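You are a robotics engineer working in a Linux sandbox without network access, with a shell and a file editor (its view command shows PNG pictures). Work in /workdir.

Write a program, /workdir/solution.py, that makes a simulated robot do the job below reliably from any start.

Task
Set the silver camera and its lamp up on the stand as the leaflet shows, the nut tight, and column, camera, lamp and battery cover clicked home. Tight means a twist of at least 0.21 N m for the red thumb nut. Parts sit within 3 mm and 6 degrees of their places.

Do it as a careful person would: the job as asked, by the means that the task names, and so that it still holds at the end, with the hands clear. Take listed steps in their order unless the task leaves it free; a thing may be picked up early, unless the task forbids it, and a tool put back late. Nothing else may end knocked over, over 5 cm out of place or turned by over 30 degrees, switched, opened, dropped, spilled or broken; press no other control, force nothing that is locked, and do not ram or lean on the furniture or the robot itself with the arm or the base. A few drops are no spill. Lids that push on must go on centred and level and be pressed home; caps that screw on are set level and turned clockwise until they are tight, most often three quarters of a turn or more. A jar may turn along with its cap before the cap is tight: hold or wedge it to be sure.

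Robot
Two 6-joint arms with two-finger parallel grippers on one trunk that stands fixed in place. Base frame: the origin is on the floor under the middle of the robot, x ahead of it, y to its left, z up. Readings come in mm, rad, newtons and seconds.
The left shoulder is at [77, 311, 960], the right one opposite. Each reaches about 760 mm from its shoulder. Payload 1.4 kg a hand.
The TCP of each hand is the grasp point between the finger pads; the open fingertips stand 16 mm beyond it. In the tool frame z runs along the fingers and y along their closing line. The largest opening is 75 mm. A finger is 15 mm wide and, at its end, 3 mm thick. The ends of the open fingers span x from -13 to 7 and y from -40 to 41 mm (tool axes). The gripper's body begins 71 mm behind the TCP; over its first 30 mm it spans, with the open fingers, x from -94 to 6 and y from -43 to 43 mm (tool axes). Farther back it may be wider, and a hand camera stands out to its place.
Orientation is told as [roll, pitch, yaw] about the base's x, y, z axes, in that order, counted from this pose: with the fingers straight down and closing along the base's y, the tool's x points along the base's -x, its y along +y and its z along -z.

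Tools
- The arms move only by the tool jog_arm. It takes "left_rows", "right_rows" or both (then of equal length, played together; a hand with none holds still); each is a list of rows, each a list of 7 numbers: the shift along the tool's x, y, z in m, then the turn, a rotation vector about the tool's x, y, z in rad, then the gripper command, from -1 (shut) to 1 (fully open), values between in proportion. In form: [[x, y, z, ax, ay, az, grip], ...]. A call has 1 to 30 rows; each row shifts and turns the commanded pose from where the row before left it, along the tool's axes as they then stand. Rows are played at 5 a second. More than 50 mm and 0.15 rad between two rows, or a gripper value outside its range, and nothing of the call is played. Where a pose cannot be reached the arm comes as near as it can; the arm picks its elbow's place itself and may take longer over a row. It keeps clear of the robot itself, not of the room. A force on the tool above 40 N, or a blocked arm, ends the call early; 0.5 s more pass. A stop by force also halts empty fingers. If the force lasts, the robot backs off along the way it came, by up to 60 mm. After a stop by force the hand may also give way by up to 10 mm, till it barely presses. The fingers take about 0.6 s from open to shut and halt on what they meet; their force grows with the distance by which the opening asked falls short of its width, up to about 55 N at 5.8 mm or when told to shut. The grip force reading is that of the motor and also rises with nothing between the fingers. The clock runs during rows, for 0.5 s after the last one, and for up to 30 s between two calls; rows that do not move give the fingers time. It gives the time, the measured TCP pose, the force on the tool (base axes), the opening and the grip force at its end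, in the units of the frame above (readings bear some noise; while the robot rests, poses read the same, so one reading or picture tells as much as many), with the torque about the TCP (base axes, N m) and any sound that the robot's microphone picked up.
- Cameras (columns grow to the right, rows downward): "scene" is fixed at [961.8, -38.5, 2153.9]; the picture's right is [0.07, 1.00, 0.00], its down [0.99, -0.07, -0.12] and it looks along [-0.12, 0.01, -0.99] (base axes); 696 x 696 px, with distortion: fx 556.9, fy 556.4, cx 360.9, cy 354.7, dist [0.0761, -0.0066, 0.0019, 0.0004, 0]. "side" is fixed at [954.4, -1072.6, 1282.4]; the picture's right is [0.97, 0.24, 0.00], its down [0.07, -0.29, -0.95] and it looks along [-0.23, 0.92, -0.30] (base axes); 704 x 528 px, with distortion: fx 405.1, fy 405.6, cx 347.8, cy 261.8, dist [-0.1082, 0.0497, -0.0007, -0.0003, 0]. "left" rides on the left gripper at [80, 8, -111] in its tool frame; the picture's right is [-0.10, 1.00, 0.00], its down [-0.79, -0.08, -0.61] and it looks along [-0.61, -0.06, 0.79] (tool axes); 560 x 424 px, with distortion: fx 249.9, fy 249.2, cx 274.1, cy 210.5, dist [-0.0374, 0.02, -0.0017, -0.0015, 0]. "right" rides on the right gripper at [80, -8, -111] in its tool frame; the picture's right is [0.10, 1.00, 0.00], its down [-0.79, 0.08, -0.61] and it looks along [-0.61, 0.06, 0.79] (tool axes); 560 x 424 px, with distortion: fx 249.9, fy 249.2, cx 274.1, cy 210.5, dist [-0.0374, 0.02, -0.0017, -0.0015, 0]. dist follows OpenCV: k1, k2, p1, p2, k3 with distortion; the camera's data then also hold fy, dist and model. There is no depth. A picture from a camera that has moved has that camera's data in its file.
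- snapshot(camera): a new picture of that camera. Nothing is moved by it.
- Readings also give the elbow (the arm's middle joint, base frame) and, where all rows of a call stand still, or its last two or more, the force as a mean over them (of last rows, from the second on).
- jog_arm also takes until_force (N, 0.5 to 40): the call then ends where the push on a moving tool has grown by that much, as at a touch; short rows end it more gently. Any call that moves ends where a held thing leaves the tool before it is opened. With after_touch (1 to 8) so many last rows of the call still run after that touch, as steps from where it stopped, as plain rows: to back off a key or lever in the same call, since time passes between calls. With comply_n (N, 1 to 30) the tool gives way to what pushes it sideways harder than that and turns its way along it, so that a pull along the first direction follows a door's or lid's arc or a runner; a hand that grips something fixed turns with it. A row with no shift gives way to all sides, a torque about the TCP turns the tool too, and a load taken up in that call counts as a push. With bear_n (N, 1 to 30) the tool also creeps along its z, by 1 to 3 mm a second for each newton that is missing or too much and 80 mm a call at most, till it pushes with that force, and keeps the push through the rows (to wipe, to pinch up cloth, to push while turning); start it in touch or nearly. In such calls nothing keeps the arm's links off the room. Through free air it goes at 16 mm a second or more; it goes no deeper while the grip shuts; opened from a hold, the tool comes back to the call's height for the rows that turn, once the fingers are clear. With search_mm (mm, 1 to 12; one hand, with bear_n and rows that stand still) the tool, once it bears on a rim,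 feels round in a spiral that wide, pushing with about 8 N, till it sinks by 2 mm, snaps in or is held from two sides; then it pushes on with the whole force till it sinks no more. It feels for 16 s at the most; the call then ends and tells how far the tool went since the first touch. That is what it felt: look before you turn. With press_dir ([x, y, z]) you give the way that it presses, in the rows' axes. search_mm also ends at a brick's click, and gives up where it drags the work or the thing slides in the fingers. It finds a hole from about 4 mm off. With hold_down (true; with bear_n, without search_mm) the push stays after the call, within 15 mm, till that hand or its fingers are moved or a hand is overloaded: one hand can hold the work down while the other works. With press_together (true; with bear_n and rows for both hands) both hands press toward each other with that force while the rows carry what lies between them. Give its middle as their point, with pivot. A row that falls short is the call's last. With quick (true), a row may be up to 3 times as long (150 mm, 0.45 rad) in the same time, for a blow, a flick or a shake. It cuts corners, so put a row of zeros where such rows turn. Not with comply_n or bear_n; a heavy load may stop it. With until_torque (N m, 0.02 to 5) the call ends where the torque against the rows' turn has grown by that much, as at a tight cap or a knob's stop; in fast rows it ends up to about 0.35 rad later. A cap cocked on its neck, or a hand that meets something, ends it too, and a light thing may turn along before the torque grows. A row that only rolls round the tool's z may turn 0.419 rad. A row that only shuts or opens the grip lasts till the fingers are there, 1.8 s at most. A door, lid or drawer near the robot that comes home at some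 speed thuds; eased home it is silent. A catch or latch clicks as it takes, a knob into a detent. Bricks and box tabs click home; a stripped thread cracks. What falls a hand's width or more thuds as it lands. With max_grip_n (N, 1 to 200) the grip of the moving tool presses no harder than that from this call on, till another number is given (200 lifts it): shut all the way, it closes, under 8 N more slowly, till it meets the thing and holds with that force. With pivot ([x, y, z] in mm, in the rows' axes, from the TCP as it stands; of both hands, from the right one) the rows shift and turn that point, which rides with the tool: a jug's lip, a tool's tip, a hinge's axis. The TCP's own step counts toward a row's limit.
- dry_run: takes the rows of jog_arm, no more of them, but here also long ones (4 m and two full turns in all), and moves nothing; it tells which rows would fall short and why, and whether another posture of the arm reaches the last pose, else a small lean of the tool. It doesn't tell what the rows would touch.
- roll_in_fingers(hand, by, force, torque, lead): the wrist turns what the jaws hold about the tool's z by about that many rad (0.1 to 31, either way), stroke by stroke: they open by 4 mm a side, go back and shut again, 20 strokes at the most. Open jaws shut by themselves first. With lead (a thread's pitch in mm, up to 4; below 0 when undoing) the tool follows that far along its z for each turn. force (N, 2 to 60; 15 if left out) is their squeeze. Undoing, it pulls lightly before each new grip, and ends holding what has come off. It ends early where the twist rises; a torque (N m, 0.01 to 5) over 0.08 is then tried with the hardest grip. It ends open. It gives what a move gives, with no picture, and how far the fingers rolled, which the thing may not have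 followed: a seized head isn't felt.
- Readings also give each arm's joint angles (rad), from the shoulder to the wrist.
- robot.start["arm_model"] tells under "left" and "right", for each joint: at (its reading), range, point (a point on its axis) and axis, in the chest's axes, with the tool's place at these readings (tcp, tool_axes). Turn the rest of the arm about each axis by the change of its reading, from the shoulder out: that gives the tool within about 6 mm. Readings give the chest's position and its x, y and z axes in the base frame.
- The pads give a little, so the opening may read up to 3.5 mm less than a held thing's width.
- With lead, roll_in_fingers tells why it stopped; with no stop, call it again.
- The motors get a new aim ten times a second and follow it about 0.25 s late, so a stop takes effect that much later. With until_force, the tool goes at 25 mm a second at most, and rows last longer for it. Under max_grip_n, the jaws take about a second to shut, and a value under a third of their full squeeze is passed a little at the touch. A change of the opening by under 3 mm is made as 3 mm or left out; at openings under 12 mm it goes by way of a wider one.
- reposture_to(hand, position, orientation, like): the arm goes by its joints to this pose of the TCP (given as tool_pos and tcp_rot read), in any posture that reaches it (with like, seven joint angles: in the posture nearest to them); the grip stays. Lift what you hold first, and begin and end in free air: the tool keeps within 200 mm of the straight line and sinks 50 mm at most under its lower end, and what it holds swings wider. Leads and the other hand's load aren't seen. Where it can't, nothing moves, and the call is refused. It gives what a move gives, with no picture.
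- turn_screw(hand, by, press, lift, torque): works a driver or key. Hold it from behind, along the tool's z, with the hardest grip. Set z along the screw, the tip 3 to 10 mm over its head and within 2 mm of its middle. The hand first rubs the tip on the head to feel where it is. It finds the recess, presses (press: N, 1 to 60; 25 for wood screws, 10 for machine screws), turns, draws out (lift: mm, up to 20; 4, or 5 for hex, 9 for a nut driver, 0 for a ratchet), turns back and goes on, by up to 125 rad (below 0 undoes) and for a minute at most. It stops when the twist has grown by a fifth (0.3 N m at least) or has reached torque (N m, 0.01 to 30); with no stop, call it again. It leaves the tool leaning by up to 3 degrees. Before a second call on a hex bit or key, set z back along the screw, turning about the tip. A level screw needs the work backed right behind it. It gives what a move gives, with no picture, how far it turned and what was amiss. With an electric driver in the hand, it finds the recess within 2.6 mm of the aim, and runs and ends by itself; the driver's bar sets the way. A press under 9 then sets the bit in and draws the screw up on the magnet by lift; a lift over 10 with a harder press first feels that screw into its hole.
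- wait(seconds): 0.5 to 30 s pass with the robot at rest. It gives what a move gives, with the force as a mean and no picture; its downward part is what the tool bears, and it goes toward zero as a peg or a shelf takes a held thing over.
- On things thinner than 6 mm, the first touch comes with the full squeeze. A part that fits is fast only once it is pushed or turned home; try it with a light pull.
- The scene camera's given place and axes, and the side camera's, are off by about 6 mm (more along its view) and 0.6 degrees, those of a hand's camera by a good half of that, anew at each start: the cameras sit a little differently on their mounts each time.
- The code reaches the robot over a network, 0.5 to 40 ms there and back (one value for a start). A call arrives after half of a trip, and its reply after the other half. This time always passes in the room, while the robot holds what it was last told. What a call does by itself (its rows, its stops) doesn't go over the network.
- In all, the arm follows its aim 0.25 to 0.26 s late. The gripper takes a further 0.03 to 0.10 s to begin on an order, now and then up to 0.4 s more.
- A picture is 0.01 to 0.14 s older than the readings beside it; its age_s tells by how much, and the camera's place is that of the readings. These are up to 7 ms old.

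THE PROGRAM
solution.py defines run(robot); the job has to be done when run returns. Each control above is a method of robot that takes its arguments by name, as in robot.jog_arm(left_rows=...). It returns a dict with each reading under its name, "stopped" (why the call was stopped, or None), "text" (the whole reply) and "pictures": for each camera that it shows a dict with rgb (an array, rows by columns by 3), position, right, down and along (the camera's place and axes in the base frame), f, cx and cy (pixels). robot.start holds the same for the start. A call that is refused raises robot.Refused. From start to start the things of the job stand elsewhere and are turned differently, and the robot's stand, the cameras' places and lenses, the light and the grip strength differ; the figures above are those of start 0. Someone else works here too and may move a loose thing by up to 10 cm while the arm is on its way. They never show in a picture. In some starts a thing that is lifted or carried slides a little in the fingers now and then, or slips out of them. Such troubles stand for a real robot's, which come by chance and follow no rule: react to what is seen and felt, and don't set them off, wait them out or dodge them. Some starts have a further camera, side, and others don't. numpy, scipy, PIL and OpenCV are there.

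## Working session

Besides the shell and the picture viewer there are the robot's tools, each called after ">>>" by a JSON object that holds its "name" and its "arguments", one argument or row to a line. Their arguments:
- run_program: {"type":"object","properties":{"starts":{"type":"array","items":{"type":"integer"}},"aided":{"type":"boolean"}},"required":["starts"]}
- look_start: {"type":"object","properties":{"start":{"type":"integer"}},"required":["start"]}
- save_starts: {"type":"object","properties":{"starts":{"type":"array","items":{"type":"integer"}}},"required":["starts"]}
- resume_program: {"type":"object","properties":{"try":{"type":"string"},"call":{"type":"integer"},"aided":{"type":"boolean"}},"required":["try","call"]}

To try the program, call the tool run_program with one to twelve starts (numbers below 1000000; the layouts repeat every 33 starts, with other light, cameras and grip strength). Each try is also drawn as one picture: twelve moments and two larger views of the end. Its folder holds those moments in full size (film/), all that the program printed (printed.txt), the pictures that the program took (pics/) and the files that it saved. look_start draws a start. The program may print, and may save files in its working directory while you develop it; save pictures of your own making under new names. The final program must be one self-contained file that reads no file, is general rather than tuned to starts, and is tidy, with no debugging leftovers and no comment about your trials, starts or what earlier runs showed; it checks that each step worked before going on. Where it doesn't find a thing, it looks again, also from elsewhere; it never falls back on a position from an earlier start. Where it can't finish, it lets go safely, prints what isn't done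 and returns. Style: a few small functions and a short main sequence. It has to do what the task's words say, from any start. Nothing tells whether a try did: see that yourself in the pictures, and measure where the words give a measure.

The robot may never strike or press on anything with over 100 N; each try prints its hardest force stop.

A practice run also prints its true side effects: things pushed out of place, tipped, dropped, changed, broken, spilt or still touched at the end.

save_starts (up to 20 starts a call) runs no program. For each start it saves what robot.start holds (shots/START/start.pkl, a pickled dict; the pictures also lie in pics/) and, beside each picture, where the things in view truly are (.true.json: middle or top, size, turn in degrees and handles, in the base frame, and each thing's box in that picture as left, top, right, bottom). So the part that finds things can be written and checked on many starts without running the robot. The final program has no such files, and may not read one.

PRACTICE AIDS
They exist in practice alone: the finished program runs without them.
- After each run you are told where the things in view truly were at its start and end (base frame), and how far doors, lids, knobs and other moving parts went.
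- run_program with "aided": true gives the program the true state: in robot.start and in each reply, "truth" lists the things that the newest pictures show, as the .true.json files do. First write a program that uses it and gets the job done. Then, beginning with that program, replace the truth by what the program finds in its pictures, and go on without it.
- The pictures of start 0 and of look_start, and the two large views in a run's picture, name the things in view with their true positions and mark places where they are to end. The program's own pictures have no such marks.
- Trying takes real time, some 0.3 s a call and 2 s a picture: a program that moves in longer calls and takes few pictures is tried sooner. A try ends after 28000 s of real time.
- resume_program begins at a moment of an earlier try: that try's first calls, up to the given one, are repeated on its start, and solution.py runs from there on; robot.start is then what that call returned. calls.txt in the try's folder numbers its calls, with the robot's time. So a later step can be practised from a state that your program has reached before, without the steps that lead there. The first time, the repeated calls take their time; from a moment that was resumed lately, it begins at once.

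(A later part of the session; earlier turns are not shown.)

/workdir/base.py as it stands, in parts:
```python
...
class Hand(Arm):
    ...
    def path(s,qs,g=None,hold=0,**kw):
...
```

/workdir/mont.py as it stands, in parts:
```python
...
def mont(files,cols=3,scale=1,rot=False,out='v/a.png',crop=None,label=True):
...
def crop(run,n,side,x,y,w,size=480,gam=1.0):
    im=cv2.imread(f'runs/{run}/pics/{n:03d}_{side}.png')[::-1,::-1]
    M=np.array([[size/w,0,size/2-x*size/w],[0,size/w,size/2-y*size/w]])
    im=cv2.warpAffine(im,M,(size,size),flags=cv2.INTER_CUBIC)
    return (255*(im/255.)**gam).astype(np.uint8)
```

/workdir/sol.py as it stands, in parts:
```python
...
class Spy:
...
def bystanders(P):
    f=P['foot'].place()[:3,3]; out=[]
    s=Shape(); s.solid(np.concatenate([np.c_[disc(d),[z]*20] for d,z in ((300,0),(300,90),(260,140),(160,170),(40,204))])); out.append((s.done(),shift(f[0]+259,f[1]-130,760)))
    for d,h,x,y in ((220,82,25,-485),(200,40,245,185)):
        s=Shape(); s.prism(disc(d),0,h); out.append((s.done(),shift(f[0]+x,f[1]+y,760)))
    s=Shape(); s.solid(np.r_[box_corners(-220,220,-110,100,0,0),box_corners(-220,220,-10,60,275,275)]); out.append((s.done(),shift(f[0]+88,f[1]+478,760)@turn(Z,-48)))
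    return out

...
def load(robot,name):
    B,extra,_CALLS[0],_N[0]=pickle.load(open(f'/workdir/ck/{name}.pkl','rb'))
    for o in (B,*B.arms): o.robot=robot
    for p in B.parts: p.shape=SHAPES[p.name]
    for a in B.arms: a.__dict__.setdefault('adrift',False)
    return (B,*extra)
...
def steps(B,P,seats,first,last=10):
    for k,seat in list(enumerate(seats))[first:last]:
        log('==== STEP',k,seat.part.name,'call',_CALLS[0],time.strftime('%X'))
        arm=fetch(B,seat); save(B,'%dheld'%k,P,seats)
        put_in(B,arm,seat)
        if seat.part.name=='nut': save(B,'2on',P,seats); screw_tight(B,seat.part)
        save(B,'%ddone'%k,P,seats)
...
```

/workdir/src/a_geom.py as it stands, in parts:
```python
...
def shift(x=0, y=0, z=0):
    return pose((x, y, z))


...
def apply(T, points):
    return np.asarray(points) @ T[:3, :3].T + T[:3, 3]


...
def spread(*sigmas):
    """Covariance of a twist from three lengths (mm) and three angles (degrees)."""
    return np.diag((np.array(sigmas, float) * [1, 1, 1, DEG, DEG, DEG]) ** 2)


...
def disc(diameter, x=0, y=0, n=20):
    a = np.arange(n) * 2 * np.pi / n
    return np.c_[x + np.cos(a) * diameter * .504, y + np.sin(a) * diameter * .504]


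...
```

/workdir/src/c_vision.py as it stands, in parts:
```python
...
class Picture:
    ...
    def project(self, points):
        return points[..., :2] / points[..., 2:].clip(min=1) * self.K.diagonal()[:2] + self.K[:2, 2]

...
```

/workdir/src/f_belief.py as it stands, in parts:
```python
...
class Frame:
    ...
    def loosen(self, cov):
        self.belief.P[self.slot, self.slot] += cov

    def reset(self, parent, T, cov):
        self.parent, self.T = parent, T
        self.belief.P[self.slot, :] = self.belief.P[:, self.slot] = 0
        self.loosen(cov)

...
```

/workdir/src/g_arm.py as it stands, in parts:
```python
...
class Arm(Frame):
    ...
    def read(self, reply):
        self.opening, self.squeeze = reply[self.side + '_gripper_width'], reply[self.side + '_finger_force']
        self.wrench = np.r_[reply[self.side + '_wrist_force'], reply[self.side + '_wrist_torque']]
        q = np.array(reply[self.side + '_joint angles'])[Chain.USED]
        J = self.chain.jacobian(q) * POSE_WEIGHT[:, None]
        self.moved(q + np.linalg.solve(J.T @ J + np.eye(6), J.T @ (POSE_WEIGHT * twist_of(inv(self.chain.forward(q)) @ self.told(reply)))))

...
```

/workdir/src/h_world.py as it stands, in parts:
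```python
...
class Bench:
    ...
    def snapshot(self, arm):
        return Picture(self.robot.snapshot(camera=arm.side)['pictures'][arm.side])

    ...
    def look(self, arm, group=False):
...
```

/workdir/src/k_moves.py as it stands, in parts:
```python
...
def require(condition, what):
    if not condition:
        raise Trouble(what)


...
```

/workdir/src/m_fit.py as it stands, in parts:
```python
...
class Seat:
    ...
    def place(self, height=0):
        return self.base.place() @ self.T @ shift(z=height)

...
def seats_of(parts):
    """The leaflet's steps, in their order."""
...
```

```bash
cd /workdir && cat src/m_fit.py sol.py; cat solution.py; cat p1.py lg.sh mont.py
```

```text
# ---------------------------------------------------------------- putting parts in their places

class Seat:
    """Where a part belongs on its base. It slides `depth` mm from first touch to home, and may drop the last few."""

    def __init__(self, part, base, place, depth, drops=(0,), snaps=False):
        self.part, self.base, self.T, self.depth, self.drops, self.snaps = part, base, pose(place), depth, drops, snaps

    def place(self, height=0):
        return self.base.place() @ self.T @ shift(z=height)

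    def error(self):
        """The part's offset from home (mm and rad), in the seat's axes."""
        return twist_of(inv(self.place()) @ self.part.place())


def guide_in(bench, arm, seat):
    """Lower the held part onto its seat and nudge it toward the middle until it sinks in."""
    part, mouth = seat.part, seat.depth
    for attempt in range(4):
        arm.line(seat.place(mouth + 4) @ inv(part.T), step=6)
        arm.settle(seat.place(mouth + 4), part.T)
        bench.look(arm)
        arm.settle(seat.place(mouth + 4), part.T)
        log('  hover', seat.error() / [1, 1, 1, DEG, DEG, DEG])
        arm.bear(seat.place(mouth - 1), part.T, -Z)
        for k, side_force in enumerate((0, 1.5, 2, 0, 2, 2.5)):
            error = seat.error()
            log('  feel', k, error / [1, 1, 1, DEG, DEG, DEG], arm.wrench[:3])
            if error[2] < mouth - 3:
                return
            if k == 3:
                bench.look(arm)
                error = seat.error()
            if np.hypot(*error[:2]) > 4:
                break
            push = unit(np.r_[-error[:2], 0]) * side_force - 4 * Z
            goal = seat.place(error[2] - 2) @ pose(np.r_[error[:2], 0] * (k == 0))
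            arm.bear(goal, part.T, seat.place()[:3, :3] @ push, rows=2)
    raise Trouble('the %s does not go in' % part.name)


def slide_down(arm, seat, height):
    """Let the part run down its guide under a light push."""
    for force in (3, 3, 3, 3, 3, 4, 5, 6, 7):
        left = seat.error()[2] - height
        log('  slide', seat.error() / [1, 1, 1, DEG, DEG, DEG], arm.wrench[:3])
        if left < 1.5:
            return
        arm.bear(seat.place(height + max(left - 10, 0)), seat.part.T, -Z * force * (left < 30 or force > 3), rows=3)
    raise Trouble('the %s sticks on its way in' % seat.part.name)


def press(arm, at, force):
    """Push down once with this force and ease off again; tell whether something snapped."""
    rest, effort = arm.q + arm.neutral(), arm.effort(-Z * force, at)
    effort += np.clip(effort, -arm.lag, arm.lag)
    reply = arm.command(rest + np.outer([.2, .4, .6, .8, 1, 1, .8, .6, .4, .2, .05], effort))
    log('  press', force, arm.wrench[:3])
    return any(sound in str(reply.get('heard')) for sound in ('snap', 'click'))


FORCES = (18, 23, 27, 31)


def press_home(arm, seat):
    require(any(press(arm, seat.part.T, force) for force in FORCES), 'the %s does not click' % seat.part.name)


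def check_seated(bench, arm, seat):
    """Look at the part on its base; from then on it is known to be home."""
    part = seat.part
    part.loosen(spread(1, 1, 1 + max(seat.drops) / 2, 1.5, 1.5, 1.5))
    seen = bench.look(arm).get(part)
    error = seat.error()
    log('  seated', part.name, bool(seen), error / [1, 1, 1, DEG, DEG, DEG])
    require(seen and abs(error[:3]).max() < 2.5 and abs(error[3:5]).max() < 4 * DEG, 'the %s is not home' % part.name)
    part.reset(seat.base, seat.T, spread(.2, .2, .2, .2, .2, .5))


def put_in(bench, arm, seat):
    """Carry the held part to its seat, guide it in and let go."""
    part = seat.part
    cost, which, drop = (a[0] for a in placing(bench, arm, seat, inv(part.T)[None], np.array([arm.width])))
    require(np.isfinite(cost), 'the %s is held awkwardly' % part.name)
    seat.T = seat.T @ which
    park(bench, arm.other)
    go(bench, arm, arm.solve(seat.place(seat.depth + 22) @ inv(part.T))[0])
    check_held(bench, arm)
    guide_in(bench, arm, seat)
    slide_down(arm, seat, drop + 3 * seat.snaps)
    if seat.snaps:
        press_home(arm, seat)
    let_go(arm, seat.base)
    part.T = part.T @ shift(z=-drop)
    bench.foot.loosen(ON_TABLE)
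    check_seated(bench, arm, seat)


# ---------------------------------------------------------------- the thumb nut

def nut_hold(azimuth, tilt):
    return shift(z=10.5) @ turn(Z, azimuth) @ turn(Y, -tilt) @ FINGERS_DOWN @ FINGERTIP


def plan_strokes(bench, nut):
    """The arm and the holds, 20 degrees apart and clockwise, that give the longest free stroke."""
    options = []
    for arm, tilt in itertools.product(bench.arms, (30, 38, 45, 52, 60)):
        holds = np.array([inv(pose(R=nut.place()[:3, :3])) @ nut_hold(a, tilt) for a in range(180, -180, -5)])
        costs = ease_of(arm, nut.place() @ holds, np.full(len(holds), 46), [back(0), back(45), up(9.1 - nut.T[2, 3])], obstacles(bench, nut))
        for free, run in itertools.groupby(range(len(holds)), lambda i: costs[i] < np.inf):
            run = list(run)
            margin = max(len(run) - 25, 4) // 2
            options.append((free * min(len(run), 29) - abs(tilt - 42) / 10, arm, holds[run[margin:-margin][:25:4]]))
    _, arm, holds = max(options, key=lambda option: option[0])
    require(len(holds) > 1, 'no room to turn the nut')
    return arm, holds


def twist_by(arm, nut, hold, degrees, push=0):
    """Turn the hand about the nut's axis, from the hold on; return the torque that is then felt."""
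    steps = np.linspace(0, degrees, int(abs(degrees) / 7) + 2)[1:]
    arm.follow(arm.solve(np.array([nut.place() @ turn(Z, a) @ hold for a in steps]))[0], push=-Z * push)
    return arm.wrench[5]


def screw_tight(bench, nut):
    """Run the nut down stroke by stroke, and in small steps once the twist grows, until it is tight."""
    arm, holds = plan_strokes(bench, nut)
    park(bench, arm.other)
    approach(bench, arm, nut, holds[0], 30)
    idle = [[] for _ in holds]
    for stroke in range(240 // len(holds)):
        arm.set_grip(0, max_grip_n=30)
        require(abs(arm.opening - 29) < 3, 'the fingers missed the nut')
        turned, felt = 0, []
        while turned < 20 * (len(holds) - 1):
            readings = idle[round(turned / 20)]
            step = 4 if felt and felt[-1] > .12 else 20 - turned % 20
            torque = twist_by(arm, nut, turn(Z, -turned) @ holds[0], -step, 4 if step == 4 else 1)
            turned += step
            felt.append(torque - np.median(readings or [torque]))
            if felt[-1] < .08:
                readings.append(torque)
            if np.mean(felt[-2:]) > .33:
                break
        log('  stroke', stroke, np.array(felt) / 10, arm.squeeze, sc(inv(nut.place() @ turn(Z, -turned) @ holds[0]) @ arm.place())[:3])
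        arm.command([arm.q + arm.neutral()])
        if np.mean(felt[-2:]) > .33:
            arm.width = 30
            withdraw(arm)
            return
        arm.set_grip(42)
        nut.T = nut.T @ shift(z=-min(turned / 360, nut.T[2, 3] - 9.1))
        twist_by(arm, nut, turn(Z, -turned) @ holds[0], turned)
        bench.foot.loosen(ON_TABLE)
        bench.look(arm)
        arm.settle(nut.place() @ holds[0], tolerance=(1.5, 1, 1.5, 2.5, 2.5, 2.5), tries=3)
    raise Trouble('the nut does not get tight')


def seats_of(parts):
    """The leaflet's steps, in their order."""
    foot, bracket, lamp = parts['foot'], parts['bracket'], parts['lamp']
    return [Seat(parts['column'], foot, (0, 0, 12.3), 32.7, snaps=True),
            Seat(bracket, foot, (0, 0, 122.5), 7),
            Seat(parts['nut'], bracket, (0, 0, 14.5), 5.3),
            Seat(lamp, bracket, (60, 0, 9.1), 7.9, snaps=True),
            Seat(parts['battery'], lamp, (15, 0, 29), 41, (3, 8, 14)),
            Seat(parts['battery2'], lamp, (-15, 0, 29), 41, (3, 8, 14)),
            Seat(parts['cover'], lamp, (0, 0, 70), 8, snaps=True),
            Seat(parts['filter'], lamp, (0, -20, 4.3), 57.7, (0, 6, 14)),
            Seat(parts['diffuser'], lamp, (0, -28, 4.3), 57.7, (0, 6, 14)),
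            Seat(parts['camera'], bracket, (-68, 0, 9.1), 7.9, snaps=True)]
# development harness: executed inside solution.py's namespace
import glob,sys,pickle,time,json,os
for _f in sorted(glob.glob('/workdir/src/[a-y]_*.py')): exec(compile(open(_f).read(),_f,'exec'))
np.set_printoptions(precision=3,suppress=True,linewidth=220)
_LOG=open('log.txt','w',buffering=1) if '/runs/' in os.getcwd() else sys.stdout
def log(*a): print(*[' '.join('%.*f'%(3 if abs(x).max()<.3 else 1,v) for v in x).join('[]') if isinstance(x,np.ndarray) and x.ndim==1 and len(x) else x for x in a],file=_LOG)
_N=[0]
def debug_picture(bench,pic,camera,s=2):
    _N[0]+=1; view=inv(camera.place())
    im=cv2.resize((255*(pic.rgb[:,:,::-1]/255)**.7).astype(np.uint8),None,fx=s,fy=s,interpolation=cv2.INTER_CUBIC)
    for p in bench.parts:
        l=Outline(pic,p.shape,view@p.place(),bench.occluders(camera,[p]),2.5)
        for x in l.pixels: cv2.circle(im,tuple(np.round((x*s+(s-1)/2)*8).astype(int).tolist()),5,(0,255,0),-1,cv2.LINE_AA,3)
    if camera.parent: im=im[::-1,::-1]
    cv2.imwrite('o%03d.jpg'%_N[0],im,[cv2.IMWRITE_JPEG_QUALITY,88]); log('  pic o%03d'%_N[0],'call',_CALLS[0])
_CALLS=[0]
class Spy:
    def __init__(s,r): s.r=r; s.start=r.start; s.Refused=r.Refused; s.last=r.start; s.truth=None
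    def __getattr__(s,n):
        f=getattr(s.r,n)
        def g(**k):
            d=f(**k); _CALLS[0]+=1
            if n=='snapshot': s.truth=d.get('truth')
            if n not in('dry_run','snapshot'):
                s.last=d
                extra=[l for l in d['text'].split('\n') if l and not l.startswith(('stops so far','time_s','left_','right_','chest','left joints allow','right joints allow'))]
                if extra and n!='snapshot': log('  [%d]'%_CALLS[0],n,extra)
            return d
        return g
NAMES={'photo stand foot':'foot','camera bracket':'bracket','green battery':'battery','amber filter':'filter','white diffuser':'diffuser','square column':'column','red thumb nut':'nut','silver camera':'camera','black photo lamp':'lamp','blue battery cover':'cover','camera parts holder':'holder'}
def truepose(t):
    n=NAMES[t['name']]; T=pose(t['centre'])@turn(Z,t['yaw'])@turn(X,t['tilt'] if t['tilt']>80 else 0)
    return T@pose(-SHAPES[n].middle)
def truth_of(s):
    out={}
    for f in glob.glob(f'/workdir/shots/{s}/pics/*.true.json'):
        for x in json.load(open(f))['things']: out[(x['name'],tuple(x['centre']))]=x
    return list(out.values())
def start_no(): return int(os.getcwd().split('start')[-1].split('_')[0])
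def from_truth(bench,s=None):
    P={}
    for t in truth_of((start_no() if s is None else s)%33):
        if t['name'] in NAMES:
            n=NAMES[t['name']]; T=truepose(t); tl=3 if n in('filter','diffuser') else 1 if n in('column','camera') else .05
            a=adjoint(inv(T)@pose(t['centre']))
            p=Part(bench.belief,n,T,a@spread(1,1,.2,tl,tl,1)@a.T); bench.parts.append(p); P[n if n not in P else n+'2']=p
    return P
def sc(T): return twist_of(T)/[1,1,1,DEG,DEG,DEG]
def tool(p,az,tilt): return pose(p)@turn(Z,az)@turn(Y,-tilt)@FINGERS_DOWN
def view_pose(t,az,tilt,dist=170,off=22):
    T=tool([0,0,0],az,tilt); a=(37.6-off)*DEG
    return pose(np.array(t)-apply(T,np.array([80,0,-111])+dist*np.array([-np.sin(a),0,np.cos(a)])))@T

class Fake:
    def __init__(s,n): s.start=pickle.load(open(f'/workdir/shots/{n}/start.pkl','rb'))
def bystanders(P):
    f=P['foot'].place()[:3,3]; out=[]
    s=Shape(); s.solid(np.concatenate([np.c_[disc(d),[z]*20] for d,z in ((300,0),(300,90),(260,140),(160,170),(40,204))])); out.append((s.done(),shift(f[0]+259,f[1]-130,760)))
    for d,h,x,y in ((220,82,25,-485),(200,40,245,185)):
        s=Shape(); s.prism(disc(d),0,h); out.append((s.done(),shift(f[0]+x,f[1]+y,760)))
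    s=Shape(); s.solid(np.r_[box_corners(-220,220,-110,100,0,0),box_corners(-220,220,-10,60,275,275)]); out.append((s.done(),shift(f[0]+88,f[1]+478,760)@turn(Z,-48)))
    return out

def save(B,label,*extra):
    os.makedirs('/workdir/ck',exist_ok=True); r=B.robot
    for o in (B,*B.arms): o.robot=None
    name=os.getcwd().split('/')[-1][:3]+'_'+label
    pickle.dump((B,extra,_CALLS[0],_N[0]),open(f'/workdir/ck/{name}.pkl','wb')); log('CHECKPOINT',name,'call',_CALLS[0])
    for o in (B,*B.arms): o.robot=r
def load(robot,name):
    B,extra,_CALLS[0],_N[0]=pickle.load(open(f'/workdir/ck/{name}.pkl','rb'))
    for o in (B,*B.arms): o.robot=robot
    for p in B.parts: p.shape=SHAPES[p.name]
    for a in B.arms: a.__dict__.setdefault('adrift',False)
    return (B,*extra)
def direct(B,p,goal,depth,arms=None,low=0,only=None):
    g=GRASPS(p.name); obs=obstacles(B,p); S=turns_of(p.name); best=(np.inf,)
    for a in arms or B.arms:
        pk=ease_of(a,(p.place()@S[:,None]@g.T).reshape(-1,4,4),np.tile(wide(g.width),len(S)),[back(0),back(45),up(35)],obs).reshape(len(S),-1)
        pl=ease_of(a,(goal@S[:,None]@g.T).reshape(-1,4,4),np.tile(eased(g.width),len(S)),[up(low),lambda T:up(low)(back(40)(T)),up(depth+20)],obs).reshape(len(S),-1)
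        tot=pk.min(0)+pl.min(0)+g.cost+(0 if only is None else np.where(only(g),0,np.inf)); i=tot.argmin()
        if tot[i]<best[0]: s1,s2=S[pk[:,i].argmin()],S[pl[:,i].argmin()]; best=(tot[i],a,s1@g.T[i],g.width[i],s2@inv(s1))
    log('DIRECT',p.name,best[0],best[1].side,best[2][:3,3],best[2][:3,2],best[3]); return best[1:]
def begin(robot,s=None):
    B=Bench(robot); P=from_truth(B,s); B.scenery=bystanders(P); B.foot=foot=P['foot']
    if foot.T[0,1]<0: foot.T=foot.T@turn(Z,180)
    return B,P,seats_of(P)
def steps(B,P,seats,first,last=10):
    for k,seat in list(enumerate(seats))[first:last]:
        log('==== STEP',k,seat.part.name,'call',_CALLS[0],time.strftime('%X'))
        arm=fetch(B,seat); save(B,'%dheld'%k,P,seats)
        put_in(B,arm,seat)
        if seat.part.name=='nut': save(B,'2on',P,seats); screw_tight(B,seat.part)
        save(B,'%ddone'%k,P,seats)
_look=Bench.look
def _aided_look(B,arm,group=False):
    fits=_look(B,arm,group); bad=[p for p,f in fits.items() if f is None and not p.parent]
    moved=False
    for p in bad:
        ts=[t for t in getattr(B.robot,'truth',None) or [] if NAMES.get(t['name'])==p.name]
        if ts:
            t=min(ts,key=lambda t:np.linalg.norm(t['centre']-apply(p.T,p.shape.middle))); d=np.array(t['centre'])-apply(p.T,p.shape.middle); d[2]=0
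            if 12<np.linalg.norm(d)<120: log('MOVED',p.name,d,t['yaw']); p.T=pose(d)@p.T; p.loosen(spread(3,3,.1,.1,.1,3)); moved=True
    return _look(B,arm) if moved else fits
Bench.look=_aided_look
import sys; sys.path.insert(0,'/workdir')
from sol import *
def run(robot):
    robot=Spy(robot); B,P,seats=load(robot,'031_3done'); R=B.right; L=B.left; B.scenery=bystanders(P)
    steps(B,P,seats,4)
from sol import *
t=time.time()
for n in HOLDS: g=GRASPS(n); print(n,len(g.T),np.unique(g.width,return_counts=True),'%.1f'%(time.time()-t))
SEAT={'column':('foot',shift(z=15),30),'bracket':('column',shift(z=110),20),'nut':('bracket',shift(z=9),12),'lamp':('bracket',shift(60,0,9),8),'battery':('lamp',shift(15,0,44),26),'battery2':('lamp',shift(-15,0,44),26),'cover':('lamp',shift(z=70),8),'filter':('lamp',shift(0,-20,20),42),'diffuser':('lamp',shift(0,-28,8),54),'camera':('bracket',shift(-68,0,9),8)}
for s in range(33):
    B=Bench(Fake(s)); P=from_truth(B,s); by=bystanders(P); line='%2d %d,%d'%(s,*P['foot'].T[:2,3]); t=time.time()
    if P['foot'].T[0,1]<0: P['foot'].T=P['foot'].T@turn(Z,180)
    for n,(on,seat,depth) in SEAT.items():
        p=P[n]; g=GRASPS(p.name); obs=FURNITURE+by+[(o.shape,o.place()) for o in B.parts if o is not p]; goal=P[on].place()@seat; S=turns_of(p.name); line+=' |'+n[:3]
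        for a in B.arms:
            pk=ease_of(a,(p.place()@S[:,None]@g.T).reshape(-1,4,4),np.tile(wide(g.width),len(S)),[back(0),back(45),up(35)],obs).reshape(len(S),-1).min(0)
            pl=ease_of(a,(goal@S[:,None]@g.T).reshape(-1,4,4),np.tile(eased(g.width),len(S)),[back(0),back(35),up(depth+10)],obs).reshape(len(S),-1).min(0)
            tot=pk+pl+g.cost; i=tot.argmin()
            line+=' '+(('%s%d'%(a.side[0].upper(),g.width[i])) if np.isfinite(tot[i]) else ('p' if np.isfinite(pk).any() else '-')+('q' if np.isfinite(pl).any() else '-')).ljust(3)
        p.T=goal@(shift(z=-16) if n[:3] in('bat','fil') else np.eye(4))
    print(line,'%.0f'%(time.time()-t),flush=True)
#!/bin/bash
# lg.sh RUN [extra filter]
d=$(ls -d runs/$1* | tail -1); cut -c1-${W:-180} $d/log.txt | grep -v "^   fit \|pic o\|group\|STOP\|settled\|at grip${2:+\\|$2}"; grep -v '^ *[~^]*$' $d/printed.txt | tail -3 | cut -c1-200
import sys,cv2,numpy as np
def mont(files,cols=3,scale=1,rot=False,out='v/a.png',crop=None,label=True):
    ims=[]
    for f in files:
        im=cv2.imread(f) if isinstance(f,str) else f
        if crop: im=im[crop[1]:crop[3],crop[0]:crop[2]]
        if rot: im=im[::-1,::-1]
        im=cv2.resize(im,None,fx=scale,fy=scale,interpolation=cv2.INTER_CUBIC if scale>1 else cv2.INTER_AREA)
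        if label and isinstance(f,str): cv2.putText(im,f.split('/')[-1][:-4],(3,14),0,.5,(0,255,0),1)
        ims.append(im)
    h=max(i.shape[0] for i in ims); w=max(i.shape[1] for i in ims)
    ims=[cv2.copyMakeBorder(i,0,h-i.shape[0],0,w-i.shape[1],0) for i in ims]
    while len(ims)%cols: ims.append(np.zeros_like(ims[0]))
    cv2.imwrite(out,np.vstack([np.hstack(ims[i:i+cols]) for i in range(0,len(ims),cols)]))
if __name__=='__main__':
    mont(sys.argv[4:],int(sys.argv[1]),float(sys.argv[2]),sys.argv[3]=='r')
def crop(run,n,side,x,y,w,size=480,gam=1.0):
    im=cv2.imread(f'runs/{run}/pics/{n:03d}_{side}.png')[::-1,::-1]
    M=np.array([[size/w,0,size/2-x*size/w],[0,size/w,size/2-y*size/w]])
    im=cv2.warpAffine(im,M,(size,size),flags=cv2.INTER_CUBIC)
    return (255*(im/255.)**gam).astype(np.uint8)
```

```bash
cd /workdir && python3 - <<'E'
import re
s=open('src/m_fit.py').read()
s=s.replace("(15, 0, 29), 41,","(15, 0, 27.5), 42.5,").replace("(-15, 0, 29), 41,","(-15, 0, 27.5), 42.5,")
s=s.replace("""    part.T = part.T @ shift(z=-drop)
""","""    part.T[2, 3] = seat.T[2, 3]
""")
open('src/m_fit.py','w').write(s)
E
cat > solution.py <<'E'
import sys; sys.path.insert(0,'/workdir')
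from sol import *
def run(robot):
    robot=Spy(robot); B,P,seats=load(robot,'032_5held'); R=B.right; L=B.left; B.scenery=bystanders(P); seats=seats_of(P)
    P['battery'].T[2,3]=27.5
    steps(B,P,seats,5)
E
```

```text
(no output)
```

>>> {"name": "resume_program", "arguments": {
  "try": "032_start8",
  "call": 444,
  "aided": true
}}

```text
start 8: the program crashed; ended at 718 s after 14 calls; force stops 0; side effects: none; picture: runs/033_start8/film.png
truly, at the start (base frame, mm): photo stand foot middle [511.0, 58.0, 782.0], turned -80.0 degrees; camera bracket middle [368.0, 78.0, 782.0], turned -94.0 degrees; green battery middle [582.0, -73.0, 785.0], turned 56.0 degrees; green battery middle [366.0, -298.0, 785.0], turned -147.0 degrees; amber filter middle [405.0, -130.0, 807.0], turned -90.0 degrees; white diffuser middle [408.0, -220.0, 816.0], turned -90.0 degrees; square column middle [486.0, -115.0, 831.0], turned -90.0 degrees; red thumb nut middle [394.0, 252.0, 768.0], turned 117.0 degrees; silver camera middle [537.0, 244.0, 790.0], turned -90.0 degrees; black photo lamp middle [468.0, 281.0, 795.0], turned -97.0 degrees; blue battery cover middle [354.0, 329.0, 766.0], turned 85.0 degrees; bracket rest middle [368.0, 78.0, 767.0], turned -94.0 degrees; blue washing bowl middle [540.0, -430.0, 801.0], turned 0.0 degrees; camera parts holder middle [441.0, -175.0, 771.0], turned -90.0 degrees; photo stand leaflet middle [605.0, 528.0, 893.0], turned -48.0 degrees
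truly, at the end (base frame, mm): photo stand foot middle [511.0, 58.0, 782.0], turned -80.0 degrees; camera bracket middle [510.0, 58.0, 891.0], turned -81.0 degrees; green battery middle [523.0, -16.0, 944.0], turned 1.0 degrees; green battery middle [518.0, 13.0, 944.0], turned -80.0 degrees; amber filter middle [405.0, -130.0, 807.0], turned -90.0 degrees; white diffuser middle [408.0, -220.0, 816.0], turned -90.0 degrees; square column middle [511.0, 58.0, 837.0], turned -80.0 degrees; red thumb nut middle [511.0, 58.0, 900.0], turned 95.0 degrees; silver camera middle [537.0, 244.0, 790.0], turned -90.0 degrees; black photo lamp middle [511.0, -3.0, 926.0], turned -80.0 degrees; blue battery cover middle [354.0, 329.0, 766.0], turned 85.0 degrees; bracket rest middle [368.0, 78.0, 767.0], turned -94.0 degrees; camera parts holder middle [441.0, -175.0, 771.0], turned -90.0 degrees; glass cake dome middle [770.0, -80.0, 862.0], turned 0.0 degrees; side plate middle [760.0, 240.0, 789.0], turned -25.0 degrees; side plate middle [760.0, 240.0, 782.0], turned 2.0 degrees
Traceback (most recent call last):
  File "solution.py", line 6, in run
    steps(B,P,seats,5)
    ~~~~~^^^^^^^^^^^^^
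  File "/workdir/sol.py", line 92, in steps
    put_in(B,arm,seat)
    ~~~~~~^^^^^^^^^^^^
  File "/workdir/src/m_fit.py", line 97, in put_in
    check_seated(bench, arm, seat)
    ~~~~~~~~~~~~^^^^^^^^^^^^^^^^^^
  File "/workdir/src/m_fit.py", line 77, in check_seated
    require(seen and abs(error[:3]).max() < 2.5 and abs(error[3:5]).max() < 4 * DEG, 'the %s is not home' % part.name)
    ~~~~~~~^^^^^^^^^^^^^^^^^^^^^^^^^^^^^^^^^^^^^^^^^^^^^^^^^^^^^^^^^^^^^^^^^^^^^^^^^^^^^^^^^^^^^^^^^^^^^^^^^^^^^^^^^^^
  File "/workdir/src/k_moves.py", line 9, in require
    raise Trouble(what)
sol.Trouble: the battery is not home
```

```bash
cd /workdir && cut -c1-170 runs/033_start8/log.txt | tail -32; ls runs/033_start8/*.jpg; python3 -c "
from mont import *
import glob
mont(sorted(glob.glob('runs/033_start8/o*.jpg'))[-2:],2,.7)"
```

```text
==== STEP 5 battery call 444 16:38:00
ROUTE battery 0.76 right 14 [0.2 0.9 40.1] [-0.0 0.8 -0.6]
CHECKPOINT 033_5held call 444
   fit lamp True q 0.74 n 269 s 0.4 [-0.134 0.106 0.027 0.080 0.068 -0.028]
   fit battery True q 0.76 n 57 s 0.5 [0.1 1.0 -0.2 1.0 -0.1 -0.0]
   fit battery False q 0.18 n 26 s 0.3 [0.031 -0.014 0.068 0.006 0.013 0.000]
   fit bracket True q 0.87 n 32 s 0.2 [0.008 0.055 0.016 0.004 0.019 -0.039]
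   fit nut True q 0.90 n 21 s 0.1 [-0.024 0.004 -0.009 0.001 0.003 -0.001]
  pic o056 call 446
     settled 2 [-0.6 -0.2 1.4 0.3 0.0 0.0]
   fit lamp True q 0.57 n 327 s 0.8 [0.5 0.5 0.2 0.1 -0.0 -0.1]
   fit bracket True q 0.82 n 140 s 0.5 [0.010 0.113 0.048 -0.031 0.003 -0.052]
   fit nut True q 0.91 n 72 s 0.4 [-0.064 0.043 -0.034 -0.009 -0.014 0.007]
   fit battery True q 0.73 n 56 s 0.4 [0.008 0.145 0.077 0.236 0.067 -0.025]
   fit battery False q 0.24 n 25 s 0.2 [-0.015 -0.041 -0.037 0.030 0.002 -0.004]
  pic o057 call 450
     settled 1 [-0.7 -0.9 -0.6 0.0 -0.3 0.0]
  hover [0.7 0.9 47.1 -0.0 0.3 -0.0]
  feel 0 [-0.3 -0.4 39.4 -0.1 0.1 0.0] [3.7 1.8 1.9]
  slide [-0.3 -0.4 39.4 -0.1 0.1 0.0] [3.7 1.8 1.9]
  slide [1.4 0.4 25.2 -0.1 0.1 -0.1] [2.9 2.9 2.2]
  slide [0.1 0.3 9.9 -0.1 -0.1 -0.0] [0.0 -0.1 4.5]
   fit lamp True q 0.52 n 438 s 0.5 [-0.1 0.4 0.4 0.1 0.1 0.0]
   fit bracket True q 0.82 n 230 s 0.8 [-0.020 -0.153 -0.068 0.047 0.067 0.002]
   fit nut True q 0.85 n 68 s 0.6 [-0.020 0.062 -0.092 -0.008 0.002 -0.005]
   fit battery True q 0.33 n 19 s 0.3 [0.007 -0.034 0.072 0.018 0.013 -0.000]
   fit battery False q 0.20 n 45 s 2.9 [-0.0 0.2 22.8 -0.7 0.0 0.0]
  pic o058 call 458
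  seated battery False [0.183 0.226 -0.138 -0.117 -0.177 -0.034]
runs/033_start8/o056.jpg
runs/033_start8/o057.jpg
runs/033_start8/o058.jpg
```

View /workdir/v/a.png

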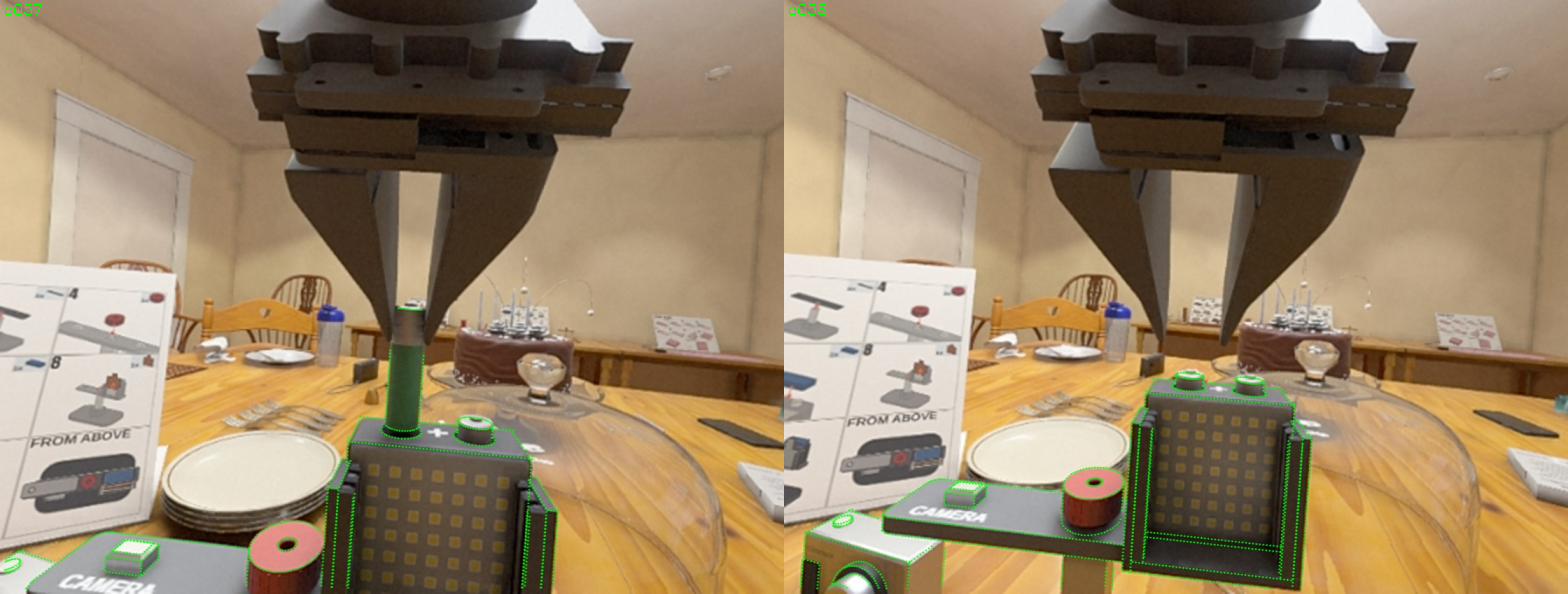

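```bash
cd /workdir && ls runs/033_start8/pics | tail -4; python3 -c "
from mont import *
import glob
f=sorted(glob.glob('runs/033_start8/pics/*right.png'))
n=[int(x.split('/')[-1][:3]) for x in f]
mont([crop('033_start8',n[-2],'right',315,265,130,500),crop('033_start8',n[-1],'right',315,300,130,500),crop('033_start8',n[-3],'right',315,270,160,500)],3,1)"
```

```text
506_right.json
506_right.png
514_right.json
514_right.png
```

View /workdir/v/a.png

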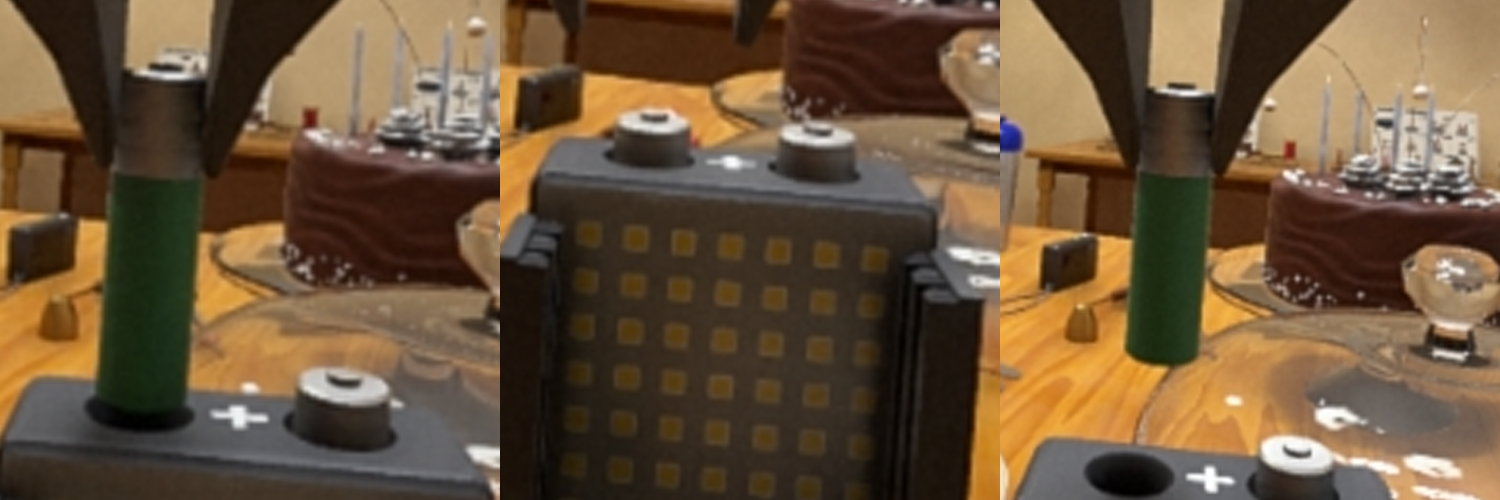

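```bash
cd /workdir && python3 - <<'E'
s=open('src/m_fit.py').read()
old=s[s.index("def check_seated"):s.index("def put_in")]
new='''def cap_shows(bench, arm, seat):
    """Only a battery's shiny cap stands out of its bore."""
    picture, ring = bench.snapshot(arm), np.c_[disc(9.5), [48.3] * 20]
    cap, lamp = (np.median(picture.read(picture.rgb, picture.project(apply(inv(arm.camera.place()) @ seat.place(), points))[None]).min(2))
                 for points in (ring, ring * [2.2, 2.2, 0] + Z * 42.5))
    log('  cap', cap, lamp)
    return cap > 1.4 * lamp


def check_seated(bench, arm, seat):
    """Look at the part on its base; from then on it is known to be home."""
    part = seat.part
    part.loosen(spread(1, 1, 1.5, 1.5, 1.5, 1.5))
    seen = bench.look(arm).get(part) or part.name == 'battery' and cap_shows(bench, arm, seat)
    error = seat.error()
    log('  seated', part.name, bool(seen), error / [1, 1, 1, DEG, DEG, DEG])
    require(seen and abs(error[:3]).max() < 2.5 and abs(error[3:5]).max() < 4 * DEG, 'the %s is not home' % part.name)
    part.reset(seat.base, seat.T, spread(.2, .2, .2, .2, .2, .5))


'''
s=s.replace(old,new)
open('src/m_fit.py','w').write(s)
E
```

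```text
(no output)
```

>>> {"name": "resume_program", "arguments": {
  "try": "032_start8",
  "call": 444,
  "aided": true
}}

```text
start 8: the program crashed; ended at 770 s after 41 calls; force stops 0; side effects: ps cover is still touched; picture: runs/034_start8/film.png
truly, at the start (base frame, mm): photo stand foot middle [511.0, 58.0, 782.0], turned -80.0 degrees; camera bracket middle [368.0, 78.0, 782.0], turned -94.0 degrees; green battery middle [582.0, -73.0, 785.0], turned 56.0 degrees; green battery middle [366.0, -298.0, 785.0], turned -147.0 degrees; amber filter middle [405.0, -130.0, 807.0], turned -90.0 degrees; white diffuser middle [408.0, -220.0, 816.0], turned -90.0 degrees; square column middle [486.0, -115.0, 831.0], turned -90.0 degrees; red thumb nut middle [394.0, 252.0, 768.0], turned 117.0 degrees; silver camera middle [537.0, 244.0, 790.0], turned -90.0 degrees; black photo lamp middle [468.0, 281.0, 795.0], turned -97.0 degrees; blue battery cover middle [354.0, 329.0, 766.0], turned 85.0 degrees; bracket rest middle [368.0, 78.0, 767.0], turned -94.0 degrees; blue washing bowl middle [540.0, -430.0, 801.0], turned 0.0 degrees; camera parts holder middle [441.0, -175.0, 771.0], turned -90.0 degrees; photo stand leaflet middle [605.0, 528.0, 893.0], turned -48.0 degrees
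truly, at the end (base frame, mm): photo stand foot middle [511.0, 58.0, 782.0], turned -80.0 degrees; camera bracket middle [510.0, 58.0, 891.0], turned -81.0 degrees; green battery middle [523.0, -16.0, 944.0], turned 1.0 degrees; green battery middle [518.0, 14.0, 944.0], turned -80.0 degrees; amber filter middle [405.0, -130.0, 807.0], turned -90.0 degrees; white diffuser middle [408.0, -220.0, 816.0], turned -90.0 degrees; square column middle [511.0, 58.0, 837.0], turned -80.0 degrees; red thumb nut middle [511.0, 58.0, 900.0], turned 95.0 degrees; silver camera middle [537.0, 244.0, 790.0], turned -90.0 degrees; black photo lamp middle [511.0, -3.0, 926.0], turned -80.0 degrees; blue battery cover middle [424.0, 0.0, 1103.0], turned 162.0 degrees; bracket rest middle [368.0, 78.0, 767.0], turned -94.0 degrees; camera parts holder middle [441.0, -175.0, 771.0], turned -90.0 degrees; glass cake dome middle [770.0, -80.0, 862.0], turned 0.0 degrees
Traceback (most recent call last):
  File "solution.py", line 6, in run
    steps(B,P,seats,5)
    ~~~~~^^^^^^^^^^^^^
  File "/workdir/sol.py", line 91, in steps
    arm=fetch(B,seat); save(B,'%dheld'%k,P,seats)
  File "/workdir/src/l_route.py", line 115, in fetch
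    hand_over(bench, hold)
    ~~~~~~~~~^^^^^^^^^^^^^
  File "/workdir/src/l_route.py", line 103, in hand_over
    park(bench, giver)
    ~~~~^^^^^^^^^^^^^^
  File "/workdir/src/k_moves.py", line 39, in park
    go(bench, arm, arm.solve(shift(270, 350 * side, 1050) @ turn(Y, -20) @ FINGERS_DOWN)[0])
    ~~^^^^^^^^^^^^^^^^^^^^^^^^^^^^^^^^^^^^^^^^^^^^^^^^^^^^^^^^^^^^^^^^^^^^^^^^^^^^^^^^^^^^^^
  File "/workdir/src/k_moves.py", line 29, in go
    require(path is not None, 'no free way for the %s arm' % arm.side)
    ~~~~~~~^^^^^^^^^^^^^^^^^^^^^^^^^^^^^^^^^^^^^^^^^^^^^^^^^^^^^^^^^^^
  File "/workdir/src/k_moves.py", line 9, in require
    raise Trouble(what)
sol.Trouble: no free way for the left arm
```

```bash
cd /workdir && ./lg.sh 034 | tail -42
```

```text
==== STEP 5 battery call 444 16:39:12
ROUTE battery 0.76 right 14 [0.2 0.9 40.1] [-0.0 0.8 -0.6]
CHECKPOINT 034_5held call 444
  hover [0.2 0.8 46.7 0.1 -0.2 0.2]
  feel 0 [0.7 -0.7 41.8 -0.1 -0.1 0.0] [3.7 3.2 2.8]
  feel 1 [0.2 -0.2 35.1 0.1 0.1 -0.2] [4.9 2.7 2.2]
  slide [0.2 -0.2 35.1 0.1 0.1 -0.2] [4.9 2.7 2.2]
  slide [1.5 0.4 13.5 -0.8 -0.4 -0.2] [1.7 1.6 1.8]
  seated battery True [0.8 0.3 0.6 -0.1 -1.2 -0.1]
CHECKPOINT 034_5done call 457
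==== STEP 6 cover call 457 16:39:27
ROUTE cover 2.08 left 26 [5.0 0.0 9.5] [-0.0 0.0 -1.0] right 58 [0.0 4.0 9.5] [0.0 -1.0 0.0]
   gripped cover 25.0 53.9 [0.7 1.0 -0.2]
   gripped cover 57.3 54.3 [-0.2 -0.9 -0.4]
  File "/workdir/src/k_moves.py", line 9, in require
    raise Trouble(what)
sol.Trouble: no free way for the left arm
```

```bash
cd /workdir && cut -c1-150 runs/034_start8/log.txt | tail -32 | grep -v "fit [a-bd-z]\|fit c[ao][ml]"; python3 -c "
from mont import *
import glob
mont(sorted(glob.glob('runs/034_start8/o*.jpg'))[-4:],2,.6)"
```

```text
  pic o061 call 469
   fit cover True q 0.71 n 73 s 1.0 [0.6 0.1 -0.1 0.2 -1.9 -0.1]
  pic o062 call 471
   group lamp q 0.59 n 793 s 0.6 [0.5 -0.2 -0.6 -0.1 0.0 -0.1]
   fit cover True q 0.72 n 72 s 1.6 [2.0 -0.0 0.8 0.0 -0.4 0.1]
  pic o063 call 474
     settled 2 [-0.6 1.9 -1.6 -0.6 0.1 -0.2]
   fit cover True q 0.74 n 83 s 0.9 [-0.033 -0.040 -0.228 0.163 0.175 -0.081]
  pic o064 call 478
     settled 2 [-0.2 -0.4 -0.2 -0.3 -0.2 0.0]
   at grip [0.1 0.7 0.9 0.2 0.1 0.0] [0.1 -1.5 0.0]
   gripped cover 57.3 54.3 [-0.2 -0.9 -0.4]
   fit cover True q 0.84 n 106 s 0.9 [0.2 0.2 1.0 0.7 0.2 0.4]
  pic o065 call 485
```

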